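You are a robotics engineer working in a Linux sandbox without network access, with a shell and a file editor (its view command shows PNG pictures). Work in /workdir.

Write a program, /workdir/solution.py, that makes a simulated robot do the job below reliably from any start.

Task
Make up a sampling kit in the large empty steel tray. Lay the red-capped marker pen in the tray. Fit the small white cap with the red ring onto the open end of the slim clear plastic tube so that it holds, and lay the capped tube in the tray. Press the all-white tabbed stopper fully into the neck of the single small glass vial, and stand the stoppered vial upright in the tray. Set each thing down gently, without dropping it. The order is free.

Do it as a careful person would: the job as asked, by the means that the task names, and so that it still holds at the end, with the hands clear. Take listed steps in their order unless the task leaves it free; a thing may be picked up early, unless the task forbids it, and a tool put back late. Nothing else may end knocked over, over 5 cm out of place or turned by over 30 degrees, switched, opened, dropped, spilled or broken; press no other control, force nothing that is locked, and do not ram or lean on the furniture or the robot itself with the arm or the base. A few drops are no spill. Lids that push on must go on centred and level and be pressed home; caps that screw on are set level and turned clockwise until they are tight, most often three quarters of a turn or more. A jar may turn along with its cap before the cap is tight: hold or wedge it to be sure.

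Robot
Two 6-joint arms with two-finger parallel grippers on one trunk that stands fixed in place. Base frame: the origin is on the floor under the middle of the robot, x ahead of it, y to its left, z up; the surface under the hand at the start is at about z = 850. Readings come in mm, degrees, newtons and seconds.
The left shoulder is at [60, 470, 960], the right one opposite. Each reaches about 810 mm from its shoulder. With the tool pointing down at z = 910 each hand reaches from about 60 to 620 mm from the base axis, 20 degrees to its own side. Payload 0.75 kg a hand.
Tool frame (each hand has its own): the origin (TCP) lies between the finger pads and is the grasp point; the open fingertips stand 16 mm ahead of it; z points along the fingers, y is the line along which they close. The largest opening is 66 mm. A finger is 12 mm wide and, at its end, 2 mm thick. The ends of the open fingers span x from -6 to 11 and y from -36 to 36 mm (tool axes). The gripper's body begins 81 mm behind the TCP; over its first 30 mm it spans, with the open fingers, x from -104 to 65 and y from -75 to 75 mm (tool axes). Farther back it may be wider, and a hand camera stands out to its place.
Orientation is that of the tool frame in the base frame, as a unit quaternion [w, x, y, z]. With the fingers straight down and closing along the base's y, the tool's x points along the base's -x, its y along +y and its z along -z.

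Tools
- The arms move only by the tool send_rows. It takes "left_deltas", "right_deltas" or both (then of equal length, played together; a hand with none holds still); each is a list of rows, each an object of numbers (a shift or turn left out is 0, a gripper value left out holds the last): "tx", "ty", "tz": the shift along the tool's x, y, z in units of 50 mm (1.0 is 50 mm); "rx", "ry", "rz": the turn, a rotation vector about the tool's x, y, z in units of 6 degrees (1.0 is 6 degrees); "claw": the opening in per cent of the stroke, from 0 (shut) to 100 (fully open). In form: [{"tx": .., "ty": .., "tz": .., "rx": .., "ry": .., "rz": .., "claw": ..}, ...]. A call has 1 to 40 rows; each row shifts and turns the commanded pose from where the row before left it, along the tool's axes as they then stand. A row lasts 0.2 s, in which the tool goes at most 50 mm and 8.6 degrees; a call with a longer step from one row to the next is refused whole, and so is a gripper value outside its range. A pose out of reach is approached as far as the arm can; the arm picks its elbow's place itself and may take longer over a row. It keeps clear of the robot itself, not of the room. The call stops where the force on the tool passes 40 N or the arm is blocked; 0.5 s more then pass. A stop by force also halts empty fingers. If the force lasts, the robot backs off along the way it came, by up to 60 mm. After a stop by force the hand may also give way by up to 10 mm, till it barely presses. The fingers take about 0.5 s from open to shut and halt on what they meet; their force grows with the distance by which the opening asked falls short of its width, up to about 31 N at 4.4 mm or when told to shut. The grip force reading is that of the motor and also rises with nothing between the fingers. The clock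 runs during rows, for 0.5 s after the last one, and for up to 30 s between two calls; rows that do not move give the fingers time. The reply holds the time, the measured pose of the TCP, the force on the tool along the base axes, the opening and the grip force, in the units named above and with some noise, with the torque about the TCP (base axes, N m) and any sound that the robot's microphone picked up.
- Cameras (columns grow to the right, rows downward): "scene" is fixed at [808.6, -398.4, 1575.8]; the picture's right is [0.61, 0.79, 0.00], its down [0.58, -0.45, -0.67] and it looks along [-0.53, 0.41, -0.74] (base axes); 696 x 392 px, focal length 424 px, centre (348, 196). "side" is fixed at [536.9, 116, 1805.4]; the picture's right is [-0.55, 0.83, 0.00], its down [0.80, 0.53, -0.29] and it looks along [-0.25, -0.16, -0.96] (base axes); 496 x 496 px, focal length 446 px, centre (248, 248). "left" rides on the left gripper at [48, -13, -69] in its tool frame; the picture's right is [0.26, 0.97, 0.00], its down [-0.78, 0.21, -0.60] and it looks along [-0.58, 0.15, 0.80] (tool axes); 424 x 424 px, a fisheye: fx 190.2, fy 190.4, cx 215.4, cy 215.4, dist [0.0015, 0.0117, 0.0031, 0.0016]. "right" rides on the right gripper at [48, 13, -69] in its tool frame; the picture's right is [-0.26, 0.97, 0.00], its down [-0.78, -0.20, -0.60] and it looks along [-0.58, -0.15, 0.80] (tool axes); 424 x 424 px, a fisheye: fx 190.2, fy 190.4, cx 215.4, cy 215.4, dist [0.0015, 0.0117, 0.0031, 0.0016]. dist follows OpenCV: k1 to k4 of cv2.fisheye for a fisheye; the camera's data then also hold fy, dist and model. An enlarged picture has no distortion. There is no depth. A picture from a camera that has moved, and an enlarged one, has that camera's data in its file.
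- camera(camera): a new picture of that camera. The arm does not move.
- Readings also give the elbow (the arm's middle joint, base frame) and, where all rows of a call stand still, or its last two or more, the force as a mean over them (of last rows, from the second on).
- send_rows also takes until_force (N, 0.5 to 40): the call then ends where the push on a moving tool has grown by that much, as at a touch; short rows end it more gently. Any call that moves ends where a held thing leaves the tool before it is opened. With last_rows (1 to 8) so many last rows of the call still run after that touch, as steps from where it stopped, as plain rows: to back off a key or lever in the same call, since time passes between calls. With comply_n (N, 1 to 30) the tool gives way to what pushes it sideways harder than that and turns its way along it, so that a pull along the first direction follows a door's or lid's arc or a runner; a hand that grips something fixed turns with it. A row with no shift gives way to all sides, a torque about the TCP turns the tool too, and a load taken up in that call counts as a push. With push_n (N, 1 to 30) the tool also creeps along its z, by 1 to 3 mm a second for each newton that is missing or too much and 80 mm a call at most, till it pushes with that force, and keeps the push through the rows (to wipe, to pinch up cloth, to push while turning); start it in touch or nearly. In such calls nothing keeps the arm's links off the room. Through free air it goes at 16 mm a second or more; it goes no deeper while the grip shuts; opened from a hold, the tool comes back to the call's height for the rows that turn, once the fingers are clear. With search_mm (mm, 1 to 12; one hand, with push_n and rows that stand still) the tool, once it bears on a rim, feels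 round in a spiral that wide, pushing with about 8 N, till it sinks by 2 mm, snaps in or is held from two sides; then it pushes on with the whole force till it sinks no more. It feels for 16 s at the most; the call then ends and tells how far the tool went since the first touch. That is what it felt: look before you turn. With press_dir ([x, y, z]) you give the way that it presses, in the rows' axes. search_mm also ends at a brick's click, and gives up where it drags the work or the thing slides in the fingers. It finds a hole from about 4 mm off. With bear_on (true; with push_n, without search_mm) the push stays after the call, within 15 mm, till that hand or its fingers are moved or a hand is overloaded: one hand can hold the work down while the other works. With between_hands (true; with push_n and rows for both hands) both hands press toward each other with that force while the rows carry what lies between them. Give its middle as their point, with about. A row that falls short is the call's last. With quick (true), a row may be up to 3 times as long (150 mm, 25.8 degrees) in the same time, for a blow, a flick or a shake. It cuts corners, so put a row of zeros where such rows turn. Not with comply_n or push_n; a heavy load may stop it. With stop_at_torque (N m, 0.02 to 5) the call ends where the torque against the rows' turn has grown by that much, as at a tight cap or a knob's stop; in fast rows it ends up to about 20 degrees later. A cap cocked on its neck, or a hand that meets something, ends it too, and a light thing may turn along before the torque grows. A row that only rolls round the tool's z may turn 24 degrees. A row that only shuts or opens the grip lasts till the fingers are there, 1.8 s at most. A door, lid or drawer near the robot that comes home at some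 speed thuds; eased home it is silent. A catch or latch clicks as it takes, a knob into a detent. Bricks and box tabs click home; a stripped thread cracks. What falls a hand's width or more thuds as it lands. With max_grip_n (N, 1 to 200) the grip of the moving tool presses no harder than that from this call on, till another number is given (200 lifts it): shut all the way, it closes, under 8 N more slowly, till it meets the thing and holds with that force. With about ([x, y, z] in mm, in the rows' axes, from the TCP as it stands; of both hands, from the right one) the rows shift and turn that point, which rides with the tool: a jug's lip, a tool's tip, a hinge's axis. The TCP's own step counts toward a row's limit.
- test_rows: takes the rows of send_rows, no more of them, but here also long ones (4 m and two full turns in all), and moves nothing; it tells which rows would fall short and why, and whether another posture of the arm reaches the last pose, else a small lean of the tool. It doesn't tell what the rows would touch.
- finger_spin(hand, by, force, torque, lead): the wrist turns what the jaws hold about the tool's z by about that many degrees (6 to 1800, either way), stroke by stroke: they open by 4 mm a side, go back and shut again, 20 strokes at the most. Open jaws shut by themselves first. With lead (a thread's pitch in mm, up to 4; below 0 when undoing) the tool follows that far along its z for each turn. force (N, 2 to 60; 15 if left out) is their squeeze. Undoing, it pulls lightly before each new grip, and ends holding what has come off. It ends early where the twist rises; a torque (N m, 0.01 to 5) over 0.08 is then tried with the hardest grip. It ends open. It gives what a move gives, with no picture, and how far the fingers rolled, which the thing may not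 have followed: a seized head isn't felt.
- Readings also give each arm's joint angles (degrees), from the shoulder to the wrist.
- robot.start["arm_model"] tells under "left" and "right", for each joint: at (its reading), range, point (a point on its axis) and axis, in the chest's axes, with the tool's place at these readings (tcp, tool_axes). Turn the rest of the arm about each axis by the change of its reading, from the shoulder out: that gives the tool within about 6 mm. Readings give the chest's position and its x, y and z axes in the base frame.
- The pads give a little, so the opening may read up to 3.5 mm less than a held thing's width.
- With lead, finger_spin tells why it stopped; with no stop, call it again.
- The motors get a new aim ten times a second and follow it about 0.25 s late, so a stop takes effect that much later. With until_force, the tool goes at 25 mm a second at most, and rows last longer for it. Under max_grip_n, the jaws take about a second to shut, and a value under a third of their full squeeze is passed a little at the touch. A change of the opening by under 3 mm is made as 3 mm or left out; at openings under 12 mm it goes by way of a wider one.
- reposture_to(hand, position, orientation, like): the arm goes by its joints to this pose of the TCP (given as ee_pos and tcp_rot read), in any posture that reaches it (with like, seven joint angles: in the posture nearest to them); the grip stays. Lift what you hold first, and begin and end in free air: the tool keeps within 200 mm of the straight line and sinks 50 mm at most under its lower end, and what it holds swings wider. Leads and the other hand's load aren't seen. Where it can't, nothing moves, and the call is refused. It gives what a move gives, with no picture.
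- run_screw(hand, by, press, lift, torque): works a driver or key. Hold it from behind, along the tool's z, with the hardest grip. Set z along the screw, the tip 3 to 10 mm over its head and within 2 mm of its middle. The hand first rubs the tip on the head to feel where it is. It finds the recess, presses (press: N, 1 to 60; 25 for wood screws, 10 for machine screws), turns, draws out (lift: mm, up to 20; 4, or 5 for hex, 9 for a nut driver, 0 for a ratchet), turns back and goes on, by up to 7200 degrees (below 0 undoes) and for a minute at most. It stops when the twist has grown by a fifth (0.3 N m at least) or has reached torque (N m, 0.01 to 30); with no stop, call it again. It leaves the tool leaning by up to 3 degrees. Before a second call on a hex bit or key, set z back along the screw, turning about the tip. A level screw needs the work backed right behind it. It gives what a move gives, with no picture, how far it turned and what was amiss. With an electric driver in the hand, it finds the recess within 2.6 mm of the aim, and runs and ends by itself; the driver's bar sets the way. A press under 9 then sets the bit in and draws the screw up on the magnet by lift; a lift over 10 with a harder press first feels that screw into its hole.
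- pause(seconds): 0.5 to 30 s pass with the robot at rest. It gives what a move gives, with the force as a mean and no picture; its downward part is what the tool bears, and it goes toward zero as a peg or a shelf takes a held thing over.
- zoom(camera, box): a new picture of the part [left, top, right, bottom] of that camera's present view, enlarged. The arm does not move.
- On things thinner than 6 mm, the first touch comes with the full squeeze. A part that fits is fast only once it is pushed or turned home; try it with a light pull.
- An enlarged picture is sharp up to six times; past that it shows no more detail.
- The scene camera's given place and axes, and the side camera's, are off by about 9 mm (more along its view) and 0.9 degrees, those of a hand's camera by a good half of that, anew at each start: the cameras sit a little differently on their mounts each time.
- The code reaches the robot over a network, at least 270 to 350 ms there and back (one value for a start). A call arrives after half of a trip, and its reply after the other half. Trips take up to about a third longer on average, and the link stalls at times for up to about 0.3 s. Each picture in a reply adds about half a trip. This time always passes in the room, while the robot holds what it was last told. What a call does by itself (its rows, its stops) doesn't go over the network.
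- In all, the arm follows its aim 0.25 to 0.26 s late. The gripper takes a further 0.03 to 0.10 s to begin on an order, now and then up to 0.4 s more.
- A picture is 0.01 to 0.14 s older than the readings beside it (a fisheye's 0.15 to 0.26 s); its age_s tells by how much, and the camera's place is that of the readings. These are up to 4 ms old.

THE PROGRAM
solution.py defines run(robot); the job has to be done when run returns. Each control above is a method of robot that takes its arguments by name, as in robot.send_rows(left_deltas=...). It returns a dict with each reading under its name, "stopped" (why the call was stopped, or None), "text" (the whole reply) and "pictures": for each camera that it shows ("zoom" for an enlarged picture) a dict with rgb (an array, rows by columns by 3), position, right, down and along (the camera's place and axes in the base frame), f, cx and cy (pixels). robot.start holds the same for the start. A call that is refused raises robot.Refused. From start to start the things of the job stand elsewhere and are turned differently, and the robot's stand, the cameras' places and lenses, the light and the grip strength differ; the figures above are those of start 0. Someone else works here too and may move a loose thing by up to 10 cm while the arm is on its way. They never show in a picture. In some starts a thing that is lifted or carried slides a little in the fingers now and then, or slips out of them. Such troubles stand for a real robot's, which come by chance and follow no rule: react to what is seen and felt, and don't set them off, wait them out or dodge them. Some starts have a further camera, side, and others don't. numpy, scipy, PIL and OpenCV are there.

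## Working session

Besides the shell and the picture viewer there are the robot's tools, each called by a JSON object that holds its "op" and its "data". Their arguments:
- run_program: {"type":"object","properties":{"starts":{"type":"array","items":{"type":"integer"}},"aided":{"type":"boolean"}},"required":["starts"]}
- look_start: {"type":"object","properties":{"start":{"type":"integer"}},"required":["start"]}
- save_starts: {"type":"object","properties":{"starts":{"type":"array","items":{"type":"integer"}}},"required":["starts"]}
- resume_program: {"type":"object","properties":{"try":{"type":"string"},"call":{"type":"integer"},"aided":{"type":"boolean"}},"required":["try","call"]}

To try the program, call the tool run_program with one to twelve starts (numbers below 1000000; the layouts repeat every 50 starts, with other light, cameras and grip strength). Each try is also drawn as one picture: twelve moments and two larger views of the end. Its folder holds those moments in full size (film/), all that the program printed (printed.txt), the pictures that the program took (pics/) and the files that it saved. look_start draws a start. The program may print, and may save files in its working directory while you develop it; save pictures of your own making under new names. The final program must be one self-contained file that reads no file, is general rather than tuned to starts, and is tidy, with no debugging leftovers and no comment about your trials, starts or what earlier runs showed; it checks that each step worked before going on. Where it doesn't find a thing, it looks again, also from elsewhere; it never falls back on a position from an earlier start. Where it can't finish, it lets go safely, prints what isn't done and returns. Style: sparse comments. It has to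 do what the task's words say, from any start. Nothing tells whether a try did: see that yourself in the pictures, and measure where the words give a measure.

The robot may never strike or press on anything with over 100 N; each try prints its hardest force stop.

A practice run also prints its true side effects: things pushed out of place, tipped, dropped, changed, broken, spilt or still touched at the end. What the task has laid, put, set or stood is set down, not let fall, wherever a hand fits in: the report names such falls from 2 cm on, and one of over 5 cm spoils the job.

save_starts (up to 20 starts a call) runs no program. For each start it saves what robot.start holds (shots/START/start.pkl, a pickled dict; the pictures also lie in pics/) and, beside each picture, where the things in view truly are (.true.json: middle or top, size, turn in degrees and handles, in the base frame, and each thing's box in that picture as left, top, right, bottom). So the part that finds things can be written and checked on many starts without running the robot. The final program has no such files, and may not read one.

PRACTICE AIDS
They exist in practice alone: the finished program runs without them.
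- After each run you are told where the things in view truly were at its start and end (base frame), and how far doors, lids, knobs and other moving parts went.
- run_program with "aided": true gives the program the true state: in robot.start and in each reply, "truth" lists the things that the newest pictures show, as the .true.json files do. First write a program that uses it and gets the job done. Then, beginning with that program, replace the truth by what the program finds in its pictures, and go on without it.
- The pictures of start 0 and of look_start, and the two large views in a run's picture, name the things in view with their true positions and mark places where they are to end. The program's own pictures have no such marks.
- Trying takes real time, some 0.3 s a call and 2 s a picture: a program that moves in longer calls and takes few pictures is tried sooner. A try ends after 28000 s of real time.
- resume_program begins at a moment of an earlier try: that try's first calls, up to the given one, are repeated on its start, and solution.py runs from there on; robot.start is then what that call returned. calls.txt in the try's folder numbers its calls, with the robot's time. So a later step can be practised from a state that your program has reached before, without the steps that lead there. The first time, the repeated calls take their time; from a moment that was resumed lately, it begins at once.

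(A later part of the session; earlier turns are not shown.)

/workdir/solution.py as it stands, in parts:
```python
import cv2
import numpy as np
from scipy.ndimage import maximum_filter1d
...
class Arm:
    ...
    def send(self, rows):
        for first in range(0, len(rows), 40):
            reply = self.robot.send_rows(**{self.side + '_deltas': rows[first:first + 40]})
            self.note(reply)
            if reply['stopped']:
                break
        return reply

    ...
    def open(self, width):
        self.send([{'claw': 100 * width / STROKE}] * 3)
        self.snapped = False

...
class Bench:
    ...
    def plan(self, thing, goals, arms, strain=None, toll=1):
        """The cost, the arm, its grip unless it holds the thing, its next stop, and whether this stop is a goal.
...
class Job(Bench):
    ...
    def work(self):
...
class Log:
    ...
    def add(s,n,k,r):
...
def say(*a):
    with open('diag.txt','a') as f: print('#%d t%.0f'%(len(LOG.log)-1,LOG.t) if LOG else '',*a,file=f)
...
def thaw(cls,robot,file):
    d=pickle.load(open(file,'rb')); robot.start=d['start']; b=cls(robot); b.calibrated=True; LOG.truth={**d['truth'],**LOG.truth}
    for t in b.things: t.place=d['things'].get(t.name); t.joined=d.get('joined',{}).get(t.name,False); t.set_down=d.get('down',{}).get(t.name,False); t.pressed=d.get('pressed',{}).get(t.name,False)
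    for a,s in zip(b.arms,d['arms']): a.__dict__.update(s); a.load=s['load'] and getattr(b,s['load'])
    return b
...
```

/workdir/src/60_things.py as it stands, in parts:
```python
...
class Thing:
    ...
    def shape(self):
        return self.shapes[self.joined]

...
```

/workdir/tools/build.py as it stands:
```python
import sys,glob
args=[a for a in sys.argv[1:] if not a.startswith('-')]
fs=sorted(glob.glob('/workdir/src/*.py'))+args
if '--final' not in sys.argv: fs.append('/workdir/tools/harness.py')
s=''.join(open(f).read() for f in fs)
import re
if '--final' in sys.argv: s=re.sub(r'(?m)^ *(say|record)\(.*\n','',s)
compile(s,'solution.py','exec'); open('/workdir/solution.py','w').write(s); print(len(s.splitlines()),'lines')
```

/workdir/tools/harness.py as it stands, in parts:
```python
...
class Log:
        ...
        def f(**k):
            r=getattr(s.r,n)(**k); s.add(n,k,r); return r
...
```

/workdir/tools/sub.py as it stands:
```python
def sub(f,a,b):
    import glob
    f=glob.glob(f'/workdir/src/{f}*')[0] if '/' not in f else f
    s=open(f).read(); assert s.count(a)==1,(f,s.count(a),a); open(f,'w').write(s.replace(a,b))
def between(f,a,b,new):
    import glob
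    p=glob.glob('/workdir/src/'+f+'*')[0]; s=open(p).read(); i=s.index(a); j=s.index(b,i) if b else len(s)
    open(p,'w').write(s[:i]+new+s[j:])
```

View /workdir/runs/038_start55/film.png

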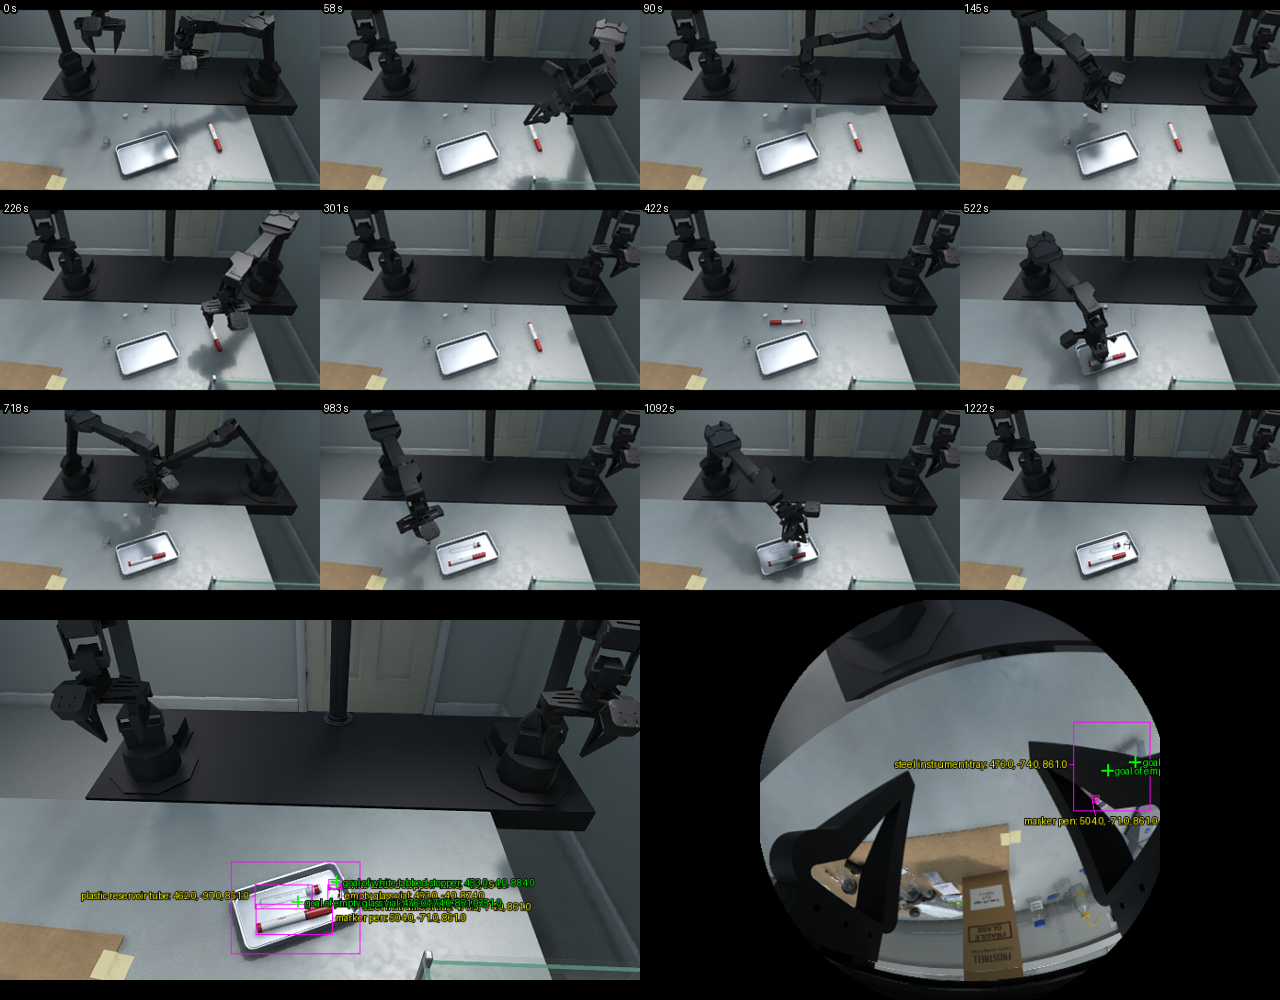

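```bash
cd /workdir; ls runs/038_start58/pics | head -60 | tr '\n' ' '; sed -n 1,60p runs/038_start58/diag.txt | cut -c1-150
```

```text
000_left.json 000_left.png 000_right.json 000_right.png 000_scene.json 000_scene.png 000_side.json 000_side.png 004_zoom.json 004_zoom.png 007_zoom.json 007_zoom.png 011_zoom.json 011_zoom.png 012_zoom.json 012_zoom.png 013_zoom.json 013_zoom.png 014_zoom.json 014_zoom.png 016_zoom.json 016_zoom.png 017_zoom.json 017_zoom.png 018_zoom.json 018_zoom.png 019_zoom.json 019_zoom.png 020_zoom.json 020_zoom.png 023_left.json 023_left.png 027_left.json 027_left.png 030_left.json 030_left.png 035_left.json 035_left.png 039_left.json 039_left.png 043_left.json 043_left.png 047_left.json 047_left.png 051_right.json 051_right.png 055_right.json 055_right.png 061_right.json 061_right.png 065_right.json 065_right.png 068_right.json 068_right.png 071_right.json 071_right.png 074_right.json 074_right.png 079_right.json 079_right.png #4 t4 fingers left 0.99 [ 3.01 -1.46 -1.  ]
#6 t6 fingers right 0.99 [ 3.81 -2.98 -1.55]
#56 t196 cal True 14 [1.4 0.6 1.6 1.8 1.6 1.  3.7 1.3 1.6 1.7 1.8 1.6 1.1 2.4] [-0.28 -5.92 -2.66]
#59 t210 look r tray (96) 0.62 moved [ 0.8 -0.2 -1.2] err [-0.3 -0.2 -1.2] tilt 0.2/0
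#59 t210 search marker
#72 t237 look l marker (48) 0.84 moved [ 3.  -7.1 -0.5] err [ 1.4  0.7 -0.5] tilt 90.0/0
#73 t237 look l marker (rec:.79) 0.79 moved [-0.5 -0.1 -0.5] err [ 0.9  0.6 -1. ] tilt 90.1/0
#73 t237 search cap
#76 t260 look l cap (48) 0.69 moved [ 2.5 -3.3 -1.9] err [-0.4  0.1 -1.9] tilt 0.1/0
#77 t260 look l cap (rec:.72) 0.72 moved [-0.2  0.5  0. ] err [-0.6  0.6 -1.9] tilt 0.1/0
#77 t260 search vial
#82 t283 look r vial (48) 0.14 moved [17.2 -4.8  0.4] err [88.7 58.1  0.8] tilt 0.1/0
#83 t283 look r vial (rec:.10:.13) 0.10 moved [-0.1  0.2  0.2] err [88.7 58.2  1. ] tilt 0.1/0
#86 t293 look r vial (48) 0.55 moved [-25.3 -78.1   2.9] err [ 36.5 -11.4  -7.1] tilt 90.0/0
#87 t293 look r vial (rec:.38:.32) 0.38 moved [-0.2 -0.3 -2.4] err [ 36.3 -11.6  -9.5] tilt 90.1/0
#90 t305 look r vial (48) 0.84 moved [13.1 -9.3 -1.2] err [ 4.5 -0.  -0.8] tilt 0.5/0
#91 t305 look r vial (rec:.80:.61) 0.80 moved [ 0.1  0.1 -0.4] err [ 4.6  0.1 -1.1] tilt 0.7/0
#91 t305 search stopper
#94 t319 look r stopper (48) 0.20 moved [ 4.8 -3.1 -0. ] err [83.6 55.1 -0. ] tilt 0.0/0
#95 t319 look r stopper (rec:.16) 0.16 moved [-0.   0.4 -0.3] err [83.6 55.5 -0.3] tilt 0.0/0
#99 t332 look r stopper (48) 0.26 moved [-7.5 21.2 -0.3] err [70.8 79.1 -1.2] tilt 73.0/0
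#100 t332 look r stopper (rec:.21) 0.21 moved [ 0.1  0.3 -0.3] err [70.9 79.4 -1.5] tilt 73.0/0
#104 t345 look r stopper (48) 0.43 moved [-12.2  32.2  -0.5] err [ -60.7 -122.5   -0.5] tilt 0.0/0
#105 t345 look r stopper (rec:.31) 0.31 moved [ 0.1 -0.5  2.1] err [ -60.6 -123.     1.6] tilt 0.0/0
#119 t377 look r stopper (48) 0.53 moved [-12.9  16.    0.6] err [  5.4 231.2   0.6] tilt 0.1/0
#120 t377 look r stopper (rec:.49) 0.49 moved [ 0.8  0.4 -1.9] err [  6.2 231.5  -1.3] tilt 0.1/0
#125 t391 look l stopper (48) 0.39 moved [ 2.5 -3.5 -0.4] err [  5.3 349.5  -0.4] tilt 0.0/0
#126 t391 look l stopper (rec:.31) 0.31 moved [1.6 1.3 1.8] err [  6.9 350.8   1.4] tilt 0.0/0
#131 t402 look l stopper (48) 0.41 moved [ 82.  -36.9  -0.2] err [466.1 390.2  -1.1] tilt 73.0/0
#132 t402 look l stopper (rec:.32) 0.32 moved [-1.6  0.2  0.1] err [464.5 390.4  -0.9] tilt 73.0/0
#146 t437 look r stopper (48) 0.73 moved [10.6  7.8  0.2] err [ 3.5 -0.7  0.2] tilt 0.1/0
#147 t437 look r stopper (rec:.77) 0.77 moved [ 0.  -0.2 -0.2] err [ 3.6 -0.9  0.1] tilt 0.1/0
#147 t437 search tube
#151 t455 look r tube (48) 0.30 moved [ 3.6  9.8 -0.3] err [ 296.6 -300.9    0.3] tilt 89.0/89
#152 t455 look r tube (rec:.29:.19) 0.29 moved [ 0.1  0.3 -0.2] err [ 296.9 -300.6    0.1] tilt 89.4/89
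#156 t468 look r tube (48) 0.53 moved [-12.6  -4.8  -3.3] err [-105.6 -452.4   -2.7] tilt 89.1/89
#157 t468 look r tube (rec:.52:.38) 0.52 moved [ 0.3 -2.3 -1.8] err [-105.3 -454.7   -4.5] tilt 89.0/89
#160 t479 look r tube (48) 0.27 moved [ 6.1  3.1 -0. ] err [ 273.8 -337.8    0.6] tilt 89.0/89
#161 t479 look r tube (rec:.25:.23) 0.25 moved [-0.5 -0.1  0.1] err [ 273.3 -337.9    0.7] tilt 89.0/89
#175 t518 look l tube (48) 0.69 moved [ 1.9 -4.2 -0.2] err [-0.7  0.3  0.4] tilt 88.9/89
#176 t518 look l tube (rec:.69:.57) 0.69 moved [-0.4  0.2 -0.2] err [-1.1  0.5  0.2] tilt 88.7/89
#176 t518 STEP ['lay the marker in the tray']
#176 t518 CHECKPOINT 0
#176 t518 plan marker 1.7 left [363. 264. 854.] tilt 15 -> [476.  66. 856.] tilt 15 True
#181 t539 look l marker (10) 0.78 moved [ 0.5 -0.2 -0.2] err [ 1.4  0.4 -1.1] tilt 89.9/0
#184 t544 look l marker (5) 0.76 moved [-0.1  0.  -0. ] err [ 1.3  0.4 -1.1] tilt 89.9/0
#188 t551 held l marker w15.5 far0.70 0.70 moved [0.1 0.1 0.5] [ 0.3 -0.3 -0.1] err [ 2.  -0.  -2.2] tilt 89.7/2  
#188 t551 plan marker 1.0 left False -> [475.  66. 855.] tilt 15 True
#192 t566 look l tray (96) 0.73 moved [-0.7  0.8  0.1] err [-1.   0.6 -1.1] tilt 0.0/0
#193 t566 held l marker w15.5 far0.64 0.63 moved [-0.   0.1  0.6] [-0.1 -0.3  0.1] err [ 0.5  1.2 -2.7] tilt 89.8/1  
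#222 t623 sink l 5 left 8.7 n 28 miss [-0.33 -0.44] max 1.4 push 5.6 [ 4.4 -4.  11.4]
#225 t628 look l marker (12) 0.62 moved [-0.1 -0.5  1.1] err [ 0.5  1.8 -1.8] tilt 89.7/0
#225 t628 STEP ['cap the tube']
#225 t628 CHECKPOINT 1
#225 t628 plan tube 1.4 left [268. 123. 855.] tilt 14 -> [303. -78. 931.] tilt 75 True
#225 t628 plan cap 0.0 right [249.   1. 865.] tilt 0 -> [ 308. -135.  964.] tilt 0 True
#225 t628 plan tube 2.8 left [291. 123. 855.] tilt 1 -> [301.  45. 855.] tilt 1 False
#225 t628 plan cap 0.0 left [249.   1. 865.] tilt 0 -> [303. 116. 963.] tilt 0 True
#225 t628 plan tube 1.4 left [268. 123. 855.] tilt 14 -> [301. -68. 931.] tilt 75 True
#225 t628 plan cap 0.0 right [249.   1. 865.] tilt 0 -> [ 308. -135.  964.] tilt 0 True
```

View /workdir/runs/038_start58/film.png

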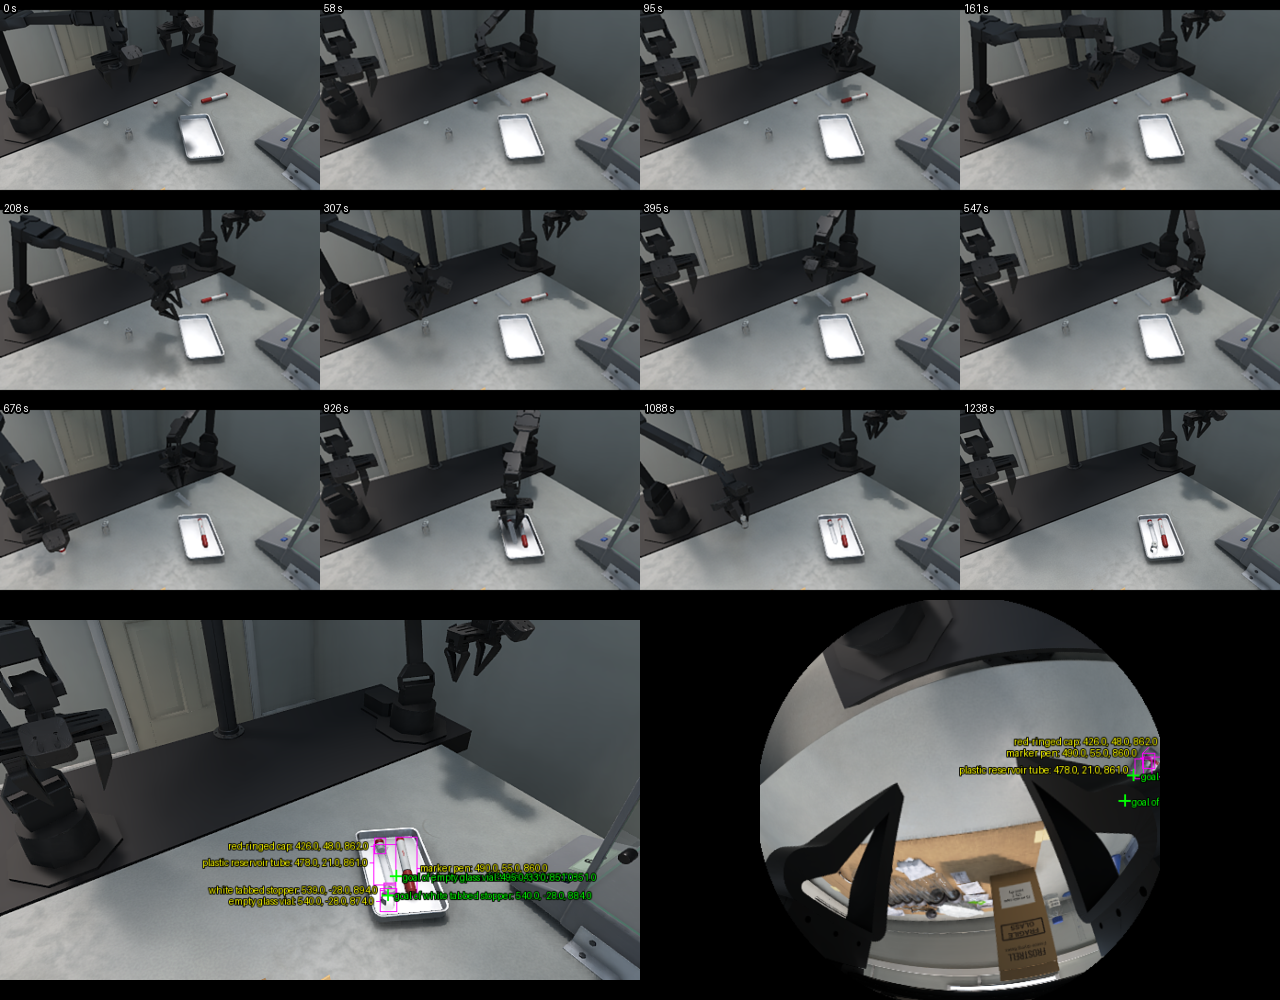

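```bash
cd /workdir; python3 tools/build.py --final; cp solution.py /tmp/final.py; awk 'length>120{print FILENAME": "FNR": "length}' /tmp/final.py; python3 -m pyflakes /tmp/final.py 2>&1 | head; python3 - <<'EOF'
import ast,re,collections
s=open('/tmp/final.py').read(); t=ast.parse(s)
names=collections.Counter(re.findall(r'[A-Za-z_]\w*',s))
defs=set()
for n in ast.walk(t):
    if isinstance(n,(ast.FunctionDef,ast.ClassDef)): defs.add(n.name)
    if isinstance(n,ast.Name) and isinstance(n.ctx,ast.Store): defs.add(n.id)
    if isinstance(n,ast.Attribute) and isinstance(n.ctx,ast.Store): defs.add(n.attr)
    if isinstance(n,ast.arg): defs.add(n.arg)
    if isinstance(n,ast.alias): defs.add(n.asname or n.name)
print([d for d in defs if names[d]<2])
EOF
grep -n "truth\|open(\|say\|record" /tmp/final.py; grep CHECKPOINT runs/038_start55/diag.txt
cat > exp/e18.py <<'EOF'


def run(robot):
    b=thaw(Job,robot,'/workdir/runs/038_start55/state_4.pkl'); b.calibrated=False
    for a in b.arms: a.send([{}]*2)
    for _ in range(3):
        try: b.work(); return
        except Trouble as t: say('TROUBLE',t)
EOF
python3 tools/build.py exp/e18.py
```

```text
1465 lines
/tmp/final.py: 363: 122
/tmp/final.py: 829: 121
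/tmp/final.py: 1280: 122
/tmp/final.py: 1330: 125
python3.13: No module named pyflakes
[]
684:    def open(self, width):
978:        arm.open(STROKE)
1085:        arm.open(STROKE)
1198:        arm.open(thing.width + GAP)
1204:        arm.open(0)
1212:        arm.open(arm.load.width + GAP)
1381:            arm.open(vial.width + GAP)
1386:            arm.open(11)
#84 t307 CHECKPOINT 0
#181 t529 CHECKPOINT 1
#277 t751 CHECKPOINT 2
#350 t917 CHECKPOINT 3
#389 t995 CHECKPOINT 4
#420 t1056 CHECKPOINT 5
#462 t1148 CHECKPOINT 6
1586 lines
```

{"op": "resume_program", "data": {"try": "038_start55", "call": 389, "aided": true}}

```text
start 55: the program ran to its end; ended at 1475 s after 167 calls; force stops 0; side effects: none; picture: runs/039_start55/film.png
truly, at the start (base frame, mm): marker pen middle [390.0, 180.0, 859.0], turned 9.0 degrees; steel instrument tray top [476.0, -74.0, 851.0], turned -66.0 degrees; plastic reservoir tube middle [298.0, 22.0, 859.0], turned -91.0 degrees; white tabbed stopper middle [295.0, -181.0, 860.0], turned -43.0 degrees; vial neck top [442.0, -228.0, 882.0], turned 152.0 degrees; empty glass vial middle [442.0, -228.0, 872.0], turned 152.0 degrees; red-ringed cap middle [250.0, -100.0, 864.0], turned -90.0 degrees; steel instrument tray middle [476.0, -74.0, 861.0], turned -66.0 degrees; lab balance tare button middle [691.0, 120.0, 911.0], slid to -0.0 (shut 0.0, open 2.0)
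truly, at the end (base frame, mm): marker pen middle [504.0, -71.0, 861.0], turned 109.0 degrees; steel instrument tray top [476.0, -74.0, 851.0], turned -66.0 degrees; plastic reservoir tube middle [462.0, -97.0, 861.0], turned -161.0 degrees; white tabbed stopper middle [446.0, -4.0, 894.0], turned 24.0 degrees; vial neck top [446.0, -5.0, 884.0], turned -117.0 degrees; empty glass vial middle [446.0, -5.0, 874.0], turned -117.0 degrees; steel instrument tray middle [476.0, -74.0, 861.0], turned -66.0 degrees
truly, parts that move: lab balance tare button slides from 0 (shut) to 2 (open) mm: -0 at the start, -0 to -0 on the way, -0 at the end; lab balance side door slides from 0 (shut) to 108 (open) mm: 0 at the start, 0 to 0 on the way, 0 at the end; second drawer slides from 0 (shut) to 455 (open) mm: 0 at the start, 0 to 0 on the way, 0 at the end; front carton flap turns from 0 (shut) to 180 (open) degrees: 104 at the start, 104 to 104 on the way, 104 at the end; back carton flap turns from 0 (shut) to 180 (open) degrees: 104 at the start, 104 to 104 on the way, 104 at the end; third drawer slides from 0 (shut) to 455 (open) mm: 0 at the start, 0 to 0 on the way, 0 at the end
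```

```bash
cd /workdir; python3 tools/d.py 039_; sed -n '363p;829p;1280p;1330p' /tmp/final.py
```

```text
== 039_start55
#57 t1206 cal True 14 max 1.9
#72 t1247 ['press the stopper ho #103 sink r 12 left 4.7 n 24
#104 t1317 ['stand the vial in th #147 t1410 [] #167 t1475 end; cpu 57
        total += cv2.warpAffine(np.dstack([tile['rgb'] * fade[..., None], fade]).astype(np.float32), warp, whole.tolist())
        self.name, self.shapes, self.rests, self.width, self.grips, self.spins = name, shapes, rests, width, holds, spins
        """Tries again and again to bring the part this deep into the host's mouth, and yields each time that it is in."""
            cost = self.plan(tube, (places, costs), [holder], near_mouth)[0] + self.plan(cap, seats, [fitter], from_above)[0]
```

```bash
cd /workdir; cat > /tmp/ed.py <<'EOF'
import sys; sys.path.insert(0,'tools')
from sub import sub, between
sub('20','''        total += cv2.warpAffine(np.dstack([tile['rgb'] * fade[..., None], fade]).astype(np.float32), warp, whole.tolist())
''','''        weighted = np.dstack([tile['rgb'] * fade[..., None], fade]).astype(np.float32)
        total += cv2.warpAffine(weighted, warp, whole.tolist())
''')
sub('60','''        self.name, self.shapes, self.rests, self.width, self.grips, self.spins = name, shapes, rests, width, holds, spins
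''','''        self.name, self.shapes, self.rests = name, shapes, rests
        self.width, self.grips, self.spins = width, holds, spins
''')
sub('80','''"""Tries again and again to bring the part this deep into the host's mouth, and yields each time that it is in."""''',
'''"""Keeps trying to bring the part this deep into the host's mouth, and yields each time that it is in."""''')
sub('80','''            cost = self.plan(tube, (places, costs), [holder], near_mouth)[0] + self.plan(cap, seats, [fitter], from_above)[0]
''','''            cost = self.plan(tube, (places, costs), [holder], near_mouth)[0]
            cost += self.plan(cap, seats, [fitter], from_above)[0]
''')
sub('10','''import cv2
''','''"""Makes up a sampling kit in the steel tray: marker pen, capped tube and stoppered vial."""
import cv2
''')
EOF
python3 /tmp/ed.py; python3 tools/build.py --final; awk 'length>120{print FNR": "length}' solution.py; python3 -c "import solution"; cp solution.py /tmp/final_v1.py; cp -r src /tmp/src_bak8; tail -22 solution.py
```

```text
1469 lines
                return [arm.park() for arm in self.arms]
            next(iter(steps.values()))()
            if not self.left_to_do():
                self.survey()
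        raise Trouble('the steps do not hold')


def run(robot):
    job = Job(robot)
    for attempt in range(1, 13):
        try:
            job.work()
            return print('The kit is made up.')
        except (Trouble, robot.Refused) as trouble:
            print(f'Starting over: {trouble}.')
            job.calibrated &= attempt % 5 > 0
    try:
        for arm in job.arms:
            job.let_go(arm)
    except (Trouble, robot.Refused) as trouble:
        print(f'Could not let go: {trouble}.')
    print('Not done:', '; '.join(job.left_to_do()) or 'the last check')
```

{"op": "run_program", "data": {"starts": [30,31,32,33,34,35,36,37]}}

```text
start 30: the program ran to its end; ended at 1196 s after 500 calls; force stops 0; side effects: none; picture: runs/040_start30/film.png
truly, at the start (base frame, mm): marker pen middle [492.0, 82.0, 859.0], turned 164.0 degrees; steel instrument tray top [513.0, -95.0, 851.0], turned -174.0 degrees; plastic reservoir tube middle [298.0, 22.0, 859.0], turned -91.0 degrees; white tabbed stopper middle [398.0, -218.0, 860.0], turned -40.0 degrees; vial neck top [477.0, -257.0, 882.0], turned 169.0 degrees; empty glass vial middle [477.0, -257.0, 872.0], turned 169.0 degrees; red-ringed cap middle [250.0, -100.0, 864.0], turned -90.0 degrees; steel instrument tray middle [513.0, -95.0, 861.0], turned -174.0 degrees; lab balance tare button middle [691.0, 120.0, 911.0], slid to -0.0 (shut 0.0, open 2.0)
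truly, at the end (base frame, mm): marker pen middle [499.0, -120.0, 860.0], turned 8.0 degrees; steel instrument tray top [513.0, -95.0, 851.0], turned -173.0 degrees; plastic reservoir tube middle [502.0, -79.0, 861.0], turned -87.0 degrees; white tabbed stopper middle [582.0, -84.0, 894.0], turned -88.0 degrees; vial neck top [582.0, -84.0, 884.0], turned 138.0 degrees; empty glass vial middle [582.0, -84.0, 874.0], turned 138.0 degrees; red-ringed cap middle [443.0, -82.0, 862.0], turned 94.0 degrees
truly, parts that move: lab balance tare button slides from 0 (shut) to 2 (open) mm: -0 at the start, -0 to -0 on the way, -0 at the end; lab balance side door slides from 0 (shut) to 108 (open) mm: 0 at the start, 0 to 0 on the way, 0 at the end; front carton flap turns from 0 (shut) to 180 (open) degrees: 104 at the start, 104 to 104 on the way, 104 at the end; back carton flap turns from 0 (shut) to 180 (open) degrees: 104 at the start, 104 to 104 on the way, 104 at the end
The kit is made up.

start 31: the program ran to its end; ended at 1089 s after 431 calls; force stops 0; side effects: none; picture: runs/040_start31/film.png
truly, at the start (base frame, mm): marker pen middle [440.0, 223.0, 859.0], turned 83.0 degrees; steel instrument tray top [500.0, -3.0, 851.0], turned -80.0 degrees; plastic reservoir tube middle [298.0, 72.0, 859.0], turned -91.0 degrees; white tabbed stopper middle [313.0, -219.0, 860.0], turned -130.0 degrees; vial neck top [301.0, -55.0, 882.0], turned -106.0 degrees; empty glass vial middle [301.0, -55.0, 872.0], turned -106.0 degrees; red-ringed cap middle [250.0, -50.0, 864.0], turned -90.0 degrees; steel instrument tray middle [500.0, -3.0, 861.0], turned -80.0 degrees; lab balance tare button middle [691.0, 170.0, 911.0], slid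 to -0.0 (shut 0.0, open 2.0)
truly, at the end (base frame, mm): marker pen middle [481.0, 7.0, 860.0], turned 108.0 degrees; steel instrument tray top [500.0, -3.0, 851.0], turned -80.0 degrees; plastic reservoir tube middle [527.0, 10.0, 861.0], turned -159.0 degrees; white tabbed stopper middle [532.0, -65.0, 894.0], turned -108.0 degrees; vial neck top [532.0, -64.0, 884.0], turned -143.0 degrees; empty glass vial middle [532.0, -64.0, 874.0], turned -143.0 degrees
truly, parts that move: lab balance tare button slides from 0 (shut) to 2 (open) mm: -0 at the start, -0 to -0 on the way, -0 at the end; lab balance side door slides from 0 (shut) to 108 (open) mm: 0 at the start, 0 to 0 on the way, 0 at the end; front carton flap turns from 0 (shut) to 180 (open) degrees: 104 at the start, 104 to 104 on the way, 104 at the end; back carton flap turns from 0 (shut) to 180 (open) degrees: 104 at the start, 104 to 104 on the way, 104 at the end
The kit is made up.

start 32: the program ran to its end; ended at 1186 s after 466 calls; force stops 0; side effects: none; picture: runs/040_start32/film.png
truly, at the start (base frame, mm): marker pen middle [395.0, 181.0, 859.0], turned 168.0 degrees; steel instrument tray top [507.0, -62.0, 851.0], turned -109.0 degrees; plastic reservoir tube middle [298.0, 22.0, 859.0], turned -91.0 degrees; white tabbed stopper middle [307.0, -167.0, 860.0], turned 46.0 degrees; vial neck top [215.0, -212.0, 882.0], turned -130.0 degrees; empty glass vial middle [215.0, -212.0, 872.0], turned -130.0 degrees; red-ringed cap middle [250.0, -100.0, 864.0], turned -90.0 degrees; steel instrument tray middle [507.0, -62.0, 861.0], turned -109.0 degrees; top drawer middle [471.0, -20.0, 693.0], slid to 0.0 (shut 0.0, open 455.0); lab balance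 tare button middle [691.0, 120.0, 911.0], slid to -0.0 (shut 0.0, open 2.0)
truly, at the end (base frame, mm): marker pen middle [527.0, -81.0, 860.0], turned 71.0 degrees; steel instrument tray top [507.0, -62.0, 851.0], turned -109.0 degrees; plastic reservoir tube middle [479.0, -80.0, 861.0], turned 159.0 degrees; white tabbed stopper middle [512.0, 12.0, 894.0], turned 80.0 degrees; vial neck top [513.0, 12.0, 884.0], turned -58.0 degrees; empty glass vial middle [513.0, 12.0, 874.0], turned -58.0 degrees
truly, parts that move: top drawer slides from 0 (shut) to 455 (open) mm: 0 at the start, 0 to 0 on the way, 0 at the end; lab balance tare button slides from 0 (shut) to 2 (open) mm: -0 at the start, -0 to -0 on the way, -0 at the end; lab balance side door slides from 0 (shut) to 108 (open) mm: 0 at the start, 0 to 0 on the way, 0 at the end; second drawer slides from 0 (shut) to 455 (open) mm: 0 at the start, 0 to 0 on the way, 0 at the end
The kit is made up.

start 33: the program ran to its end; ended at 1211 s after 490 calls; force stops 0; side effects: none; picture: runs/040_start33/film.png
truly, at the start (base frame, mm): marker pen middle [434.0, 232.0, 859.0], turned 68.0 degrees; steel instrument tray top [498.0, -71.0, 851.0], turned -17.0 degrees; plastic reservoir tube middle [298.0, 22.0, 859.0], turned -91.0 degrees; white tabbed stopper middle [231.0, -290.0, 860.0], turned -144.0 degrees; vial neck top [294.0, -129.0, 882.0], turned -52.0 degrees; empty glass vial middle [294.0, -129.0, 872.0], turned -52.0 degrees; red-ringed cap middle [250.0, -100.0, 864.0], turned -90.0 degrees; steel instrument tray middle [498.0, -71.0, 861.0], turned -17.0 degrees; lab balance tare button middle [691.0, 120.0, 911.0], slid to -0.0 (shut 0.0, open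 2.0)
truly, at the end (base frame, mm): marker pen middle [481.0, -86.0, 860.0], turned -13.0 degrees; steel instrument tray top [498.0, -71.0, 851.0], turned -17.0 degrees; plastic reservoir tube middle [499.0, -43.0, 861.0], turned -100.0 degrees; white tabbed stopper middle [566.0, -79.0, 894.0], turned 133.0 degrees; vial neck top [566.0, -78.0, 884.0], turned -107.0 degrees; empty glass vial middle [566.0, -78.0, 874.0], turned -107.0 degrees
truly, parts that move: lab balance tare button slides from 0 (shut) to 2 (open) mm: -0 at the start, -0 to -0 on the way, -0 at the end; lab balance side door slides from 0 (shut) to 108 (open) mm: 0 at the start, 0 to 0 on the way, 0 at the end; front carton flap turns from 0 (shut) to 180 (open) degrees: 104 at the start, 104 to 104 on the way, 104 at the end; third drawer slides from 0 (shut) to 455 (open) mm: 0 at the start, 0 to 0 on the way, 0 at the end
The kit is made up.

start 34: the program ran to its end; ended at 1246 s after 502 calls; force stops 0; side effects: none; picture: runs/040_start34/film.png
truly, at the start (base frame, mm): marker pen middle [421.0, 190.0, 859.0], turned 166.0 degrees; steel instrument tray top [558.0, -80.0, 851.0], turned -8.0 degrees; plastic reservoir tube middle [298.0, 72.0, 859.0], turned -91.0 degrees; white tabbed stopper middle [376.0, -259.0, 860.0], turned 176.0 degrees; vial neck top [355.0, -95.0, 882.0], turned 80.0 degrees; empty glass vial middle [355.0, -95.0, 872.0], turned 80.0 degrees; red-ringed cap middle [250.0, -50.0, 864.0], turned -90.0 degrees; steel instrument tray middle [558.0, -80.0, 861.0], turned -8.0 degrees
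truly, at the end (base frame, mm): marker pen middle [539.0, -87.0, 860.0], turned 2.0 degrees; steel instrument tray top [558.0, -80.0, 851.0], turned -8.0 degrees; plastic reservoir tube middle [550.0, -51.0, 861.0], turned -94.0 degrees; white tabbed stopper middle [571.0, -118.0, 894.0], turned 148.0 degrees; vial neck top [571.0, -118.0, 884.0], turned 54.0 degrees; empty glass vial middle [571.0, -118.0, 874.0], turned 54.0 degrees
truly, parts that move: lab balance tare button slides from 0 (shut) to 2 (open) mm: -0 at the start, -0 to -0 on the way, -0 at the end; lab balance side door slides from 0 (shut) to 108 (open) mm: 0 at the start, 0 to 0 on the way, 0 at the end; front carton flap turns from 0 (shut) to 180 (open) degrees: 104 at the start, 104 to 104 on the way, 104 at the end; back carton flap turns from 0 (shut) to 180 (open) degrees: 104 at the start, 104 to 104 on the way, 104 at the end
Starting over: the marker is not where it was.
The kit is made up.

start 35: the program ran to its end; ended at 1386 s after 549 calls; force stops 0; side effects: none; picture: runs/040_start35/film.png
truly, at the start (base frame, mm): marker pen middle [520.0, 196.0, 859.0], turned -20.0 degrees; steel instrument tray top [544.0, -150.0, 851.0], turned -79.0 degrees; plastic reservoir tube middle [348.0, 22.0, 859.0], turned -91.0 degrees; white tabbed stopper middle [339.0, -197.0, 860.0], turned -67.0 degrees; vial neck top [432.0, -275.0, 882.0], turned 119.0 degrees; empty glass vial middle [432.0, -275.0, 872.0], turned 119.0 degrees; red-ringed cap middle [300.0, -100.0, 864.0], turned -90.0 degrees; steel instrument tray middle [544.0, -150.0, 861.0], turned -79.0 degrees
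truly, at the end (base frame, mm): marker pen middle [560.0, -155.0, 861.0], turned 93.0 degrees; steel instrument tray top [544.0, -150.0, 851.0], turned -79.0 degrees; plastic reservoir tube middle [527.0, -162.0, 861.0], turned -175.0 degrees; white tabbed stopper middle [591.0, -203.0, 894.0], turned -135.0 degrees; vial neck top [591.0, -203.0, 884.0], turned 75.0 degrees; empty glass vial middle [591.0, -203.0, 874.0], turned 75.0 degrees; steel instrument tray middle [544.0, -150.0, 861.0], turned -79.0 degrees; red-ringed cap middle [521.0, -104.0, 862.0], turned 8.0 degrees
truly, parts that move: lab balance tare button slides from 0 (shut) to 2 (open) mm: -0 at the start, -0 to -0 on the way, -0 at the end; lab balance side door slides from 0 (shut) to 108 (open) mm: 0 at the start, 0 to 0 on the way, 0 at the end; front carton flap turns from 0 (shut) to 180 (open) degrees: 104 at the start, 104 to 104 on the way, 104 at the end; back carton flap turns from 0 (shut) to 180 (open) degrees: 104 at the start, 104 to 104 on the way, 104 at the end
Starting over: the marker is not where it was.
The kit is made up.

start 36: the program ran to its end; ended at 1316 s after 517 calls; force stops 0; side effects: none; picture: runs/040_start36/film.png
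truly, at the start (base frame, mm): marker pen middle [383.0, 150.0, 859.0], turned -5.0 degrees; steel instrument tray top [554.0, -86.0, 851.0], turned 94.0 degrees; plastic reservoir tube middle [298.0, 22.0, 859.0], turned -91.0 degrees; white tabbed stopper middle [362.0, -174.0, 860.0], turned -122.0 degrees; vial neck top [348.0, -89.0, 882.0], turned 119.0 degrees; empty glass vial middle [348.0, -89.0, 872.0], turned 119.0 degrees; red-ringed cap middle [250.0, -100.0, 864.0], turned -90.0 degrees; steel instrument tray middle [554.0, -86.0, 861.0], turned 94.0 degrees; lab balance tare button middle [691.0, 120.0, 911.0], slid to -0.0 (shut 0.0, open 2.0)
truly, at the end (base frame, mm): marker pen middle [534.0, -82.0, 860.0], turned -97.0 degrees; steel instrument tray top [554.0, -86.0, 851.0], turned 94.0 degrees; plastic reservoir tube middle [589.0, -98.0, 861.0], turned -10.0 degrees; white tabbed stopper middle [578.0, -19.0, 894.0], turned -140.0 degrees; vial neck top [579.0, -19.0, 884.0], turned 62.0 degrees; empty glass vial middle [579.0, -19.0, 874.0], turned 62.0 degrees
truly, parts that move: lab balance tare button slides from 0 (shut) to 2 (open) mm: -0 at the start, -0 to -0 on the way, -0 at the end; lab balance side door slides from 0 (shut) to 108 (open) mm: 0 at the start, 0 to 0 on the way, 0 at the end; front carton flap turns from 0 (shut) to 180 (open) degrees: 104 at the start, 104 to 104 on the way, 104 at the end; back carton flap turns from 0 (shut) to 180 (open) degrees: 104 at the start, 104 to 104 on the way, 104 at the end
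Starting over: the marker is not where it was.
The kit is made up.

start 37: the program ran to its end; ended at 1187 s after 479 calls; force stops 0; side effects: none; picture: runs/040_start37/film.png
truly, at the start (base frame, mm): marker pen middle [306.0, 145.0, 859.0], turned -166.0 degrees; steel instrument tray top [577.0, -98.0, 851.0], turned 65.0 degrees; plastic reservoir tube middle [348.0, 22.0, 859.0], turned -91.0 degrees; white tabbed stopper middle [272.0, -173.0, 860.0], turned -148.0 degrees; vial neck top [361.0, -263.0, 882.0], turned 95.0 degrees; empty glass vial middle [361.0, -263.0, 872.0], turned 95.0 degrees; red-ringed cap middle [300.0, -100.0, 864.0], turned -90.0 degrees; steel instrument tray middle [577.0, -98.0, 861.0], turned 65.0 degrees
truly, at the end (base frame, mm): marker pen middle [556.0, -101.0, 860.0], turned 62.0 degrees; steel instrument tray top [577.0, -98.0, 851.0], turned 65.0 degrees; plastic reservoir tube middle [599.0, -116.0, 861.0], turned -32.0 degrees; white tabbed stopper middle [613.0, -53.0, 894.0], turned -18.0 degrees; vial neck top [613.0, -53.0, 884.0], turned -83.0 degrees; empty glass vial middle [613.0, -53.0, 874.0], turned -83.0 degrees; red-ringed cap middle [567.0, -166.0, 862.0], turned 150.0 degrees
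truly, parts that move: lab balance tare button slides from 0 (shut) to 2 (open) mm: -0 at the start, -0 to -0 on the way, -0 at the end; lab balance side door slides from 0 (shut) to 108 (open) mm: 0 at the start, 0 to 0 on the way, 0 at the end; front carton flap turns from 0 (shut) to 180 (open) degrees: 104 at the start, 104 to 104 on the way, 104 at the end; back carton flap turns from 0 (shut) to 180 (open) degrees: 104 at the start, 104 to 104 on the way, 104 at the end; second drawer slides from 0 (shut) to 455 (open) mm: 0 at the start, 0 to 0 on the way, 0 at the end
The kit is made up.
```

```bash
cd /workdir; cat > tools/fin.py <<'EOF'
import sys,glob,cv2,numpy as np
runs=[r for a in sys.argv[2:] for r in sorted(glob.glob('/workdir/runs/'+a+'*'))]
cols=[]
for r in runs:
    z=sorted(glob.glob(r+'/pics/*_zoom.png'),key=lambda f:int(f.split('/')[-1].split('_')[0]))
    ims=[cv2.resize(cv2.imread(f),(380,380)) for f in (z[-3],z[-1])]
    cv2.putText(ims[0],r.split('_')[-1],(5,22),0,0.7,(0,255,255),2)
    cols.append(np.hstack(ims))
while len(cols)%2: cols.append(0*cols[0])
cv2.imwrite(sys.argv[1],np.vstack([np.hstack(cols[i:i+2]) for i in range(0,len(cols),2)]))
EOF
python3 tools/fin.py v/fin040.png 040_; ls runs/040_start34; head -5 runs/040_start34/calls.txt; cat runs/040_start34/printed.txt; grep -c . runs/040_start3?/calls.txt
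```

```text
calls.txt
film
film.png
pics
printed.txt
solution.py
1 1.1 s send_rows
2 2.4 s send_rows
3 3.9 s send_rows
4 4.2 s zoom
5 6.4 s send_rows
Starting over: the marker is not where it was.
The kit is made up.
runs/040_start30/calls.txt:500
runs/040_start31/calls.txt:431
runs/040_start32/calls.txt:466
runs/040_start33/calls.txt:490
runs/040_start34/calls.txt:502
runs/040_start35/calls.txt:549
runs/040_start36/calls.txt:517
runs/040_start37/calls.txt:479
```

View /workdir/v/fin040.png

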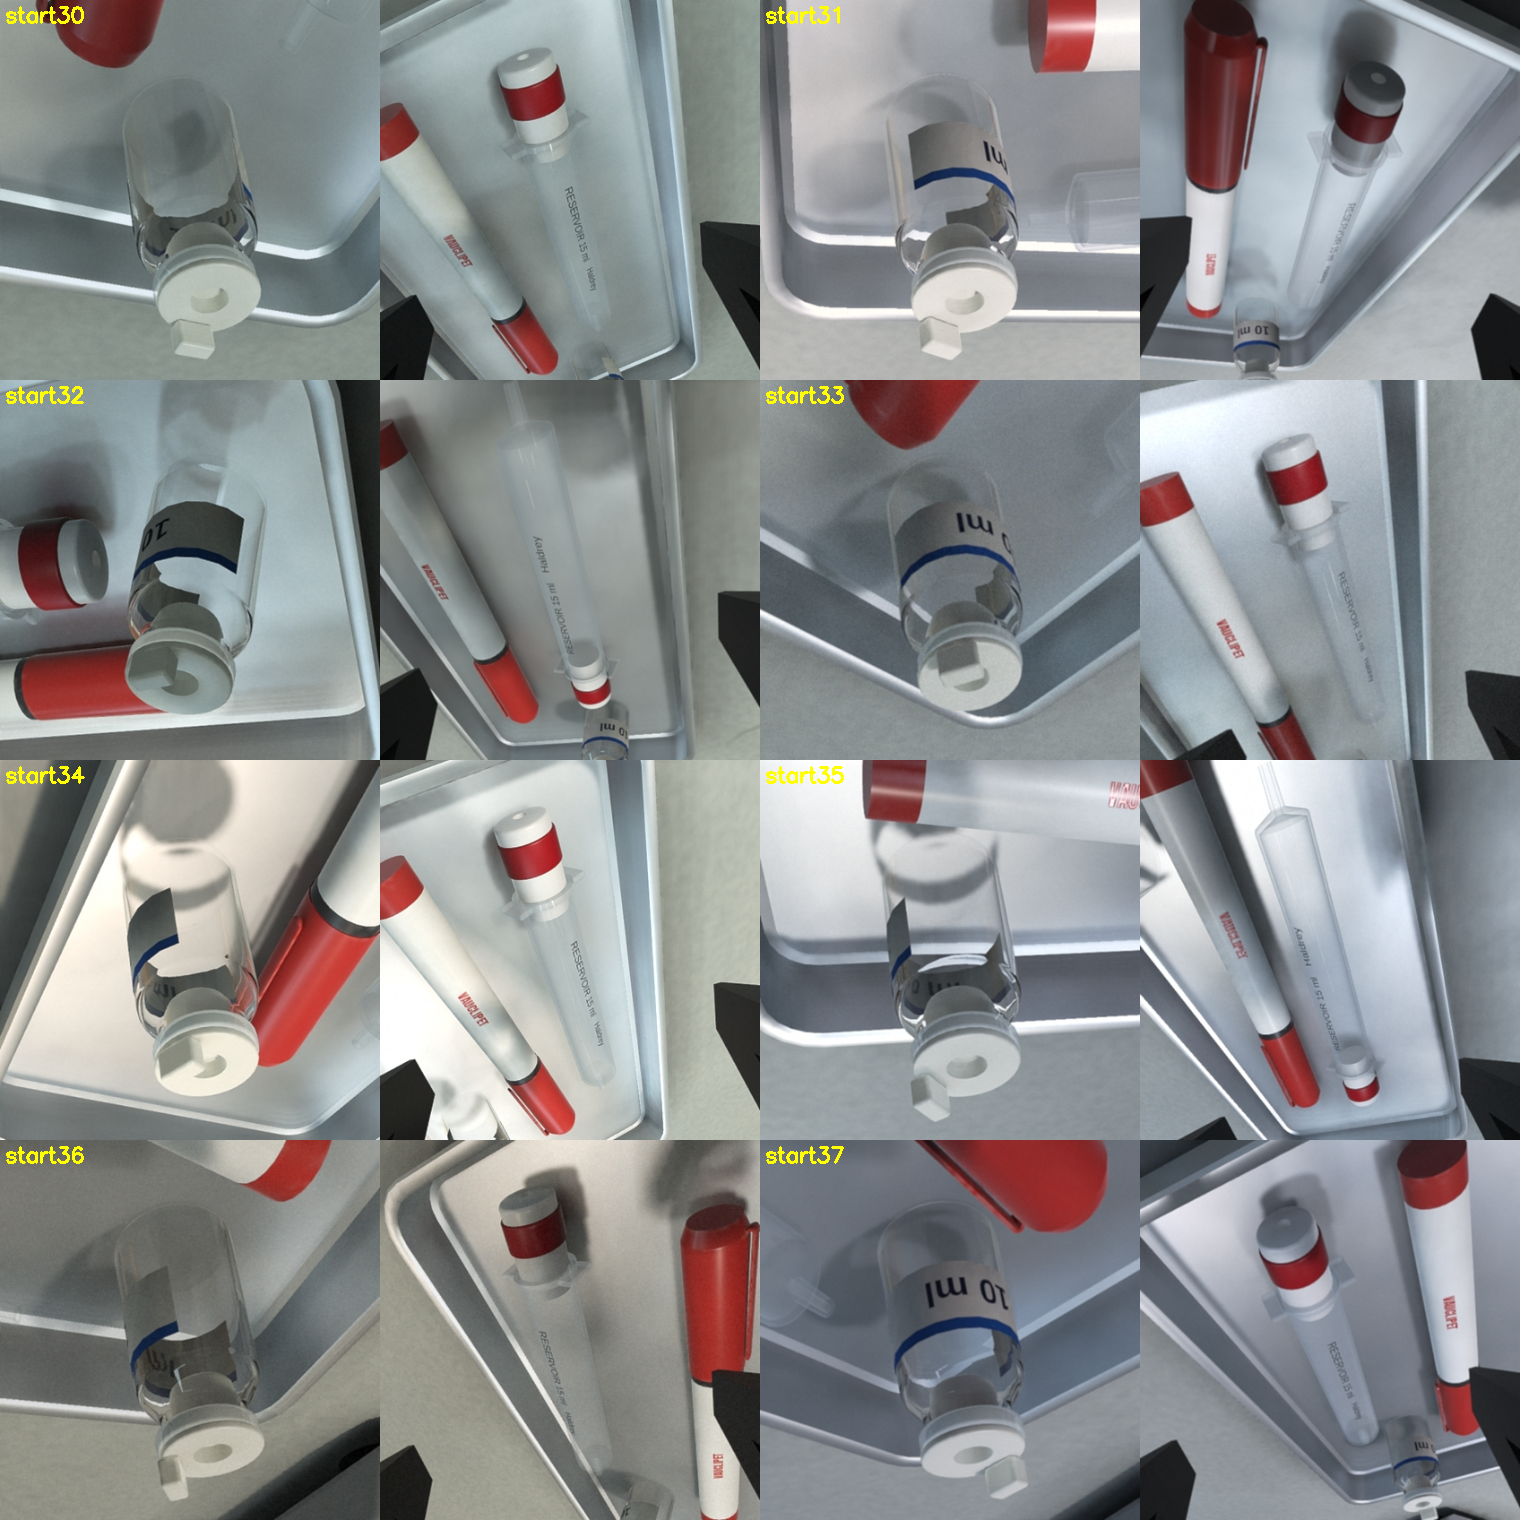

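```bash
cd /workdir; cat > tools/seq.py <<'EOF'
import sys,glob,cv2,numpy as np
out=sys.argv[1]; rows=[]
for spec in sys.argv[2:]:
    r,a,n=spec.split(':'); a,n=int(a),int(n)
    fs=sorted(glob.glob(f'/workdir/runs/{r}/pics/*.png'),key=lambda f:int(f.split('/')[-1].split('_')[0]))
    import json
    ims=[]
    for f in fs:
        k=int(f.split('/')[-1].split('_')[0]); im=cv2.imread(f)
        if k<a or im.shape[0]!=im.shape[1] or len(ims)>=n: continue
        im=cv2.resize(im,(190,190)); cv2.putText(im,f'{r[-2:]}:{k}',(3,14),0,0.5,(0,255,255),1); ims.append(im)
    while len(ims)%8: ims.append(0*ims[0])
    rows+=[np.hstack(ims[i:i+8]) for i in range(0,len(ims),8)]
cv2.imwrite(out,np.vstack(rows))
EOF
python3 tools/seq.py v/seq040.png 040_start34:80:16 040_start35:80:16 040_start36:80:16
```

```text
(no output)
```

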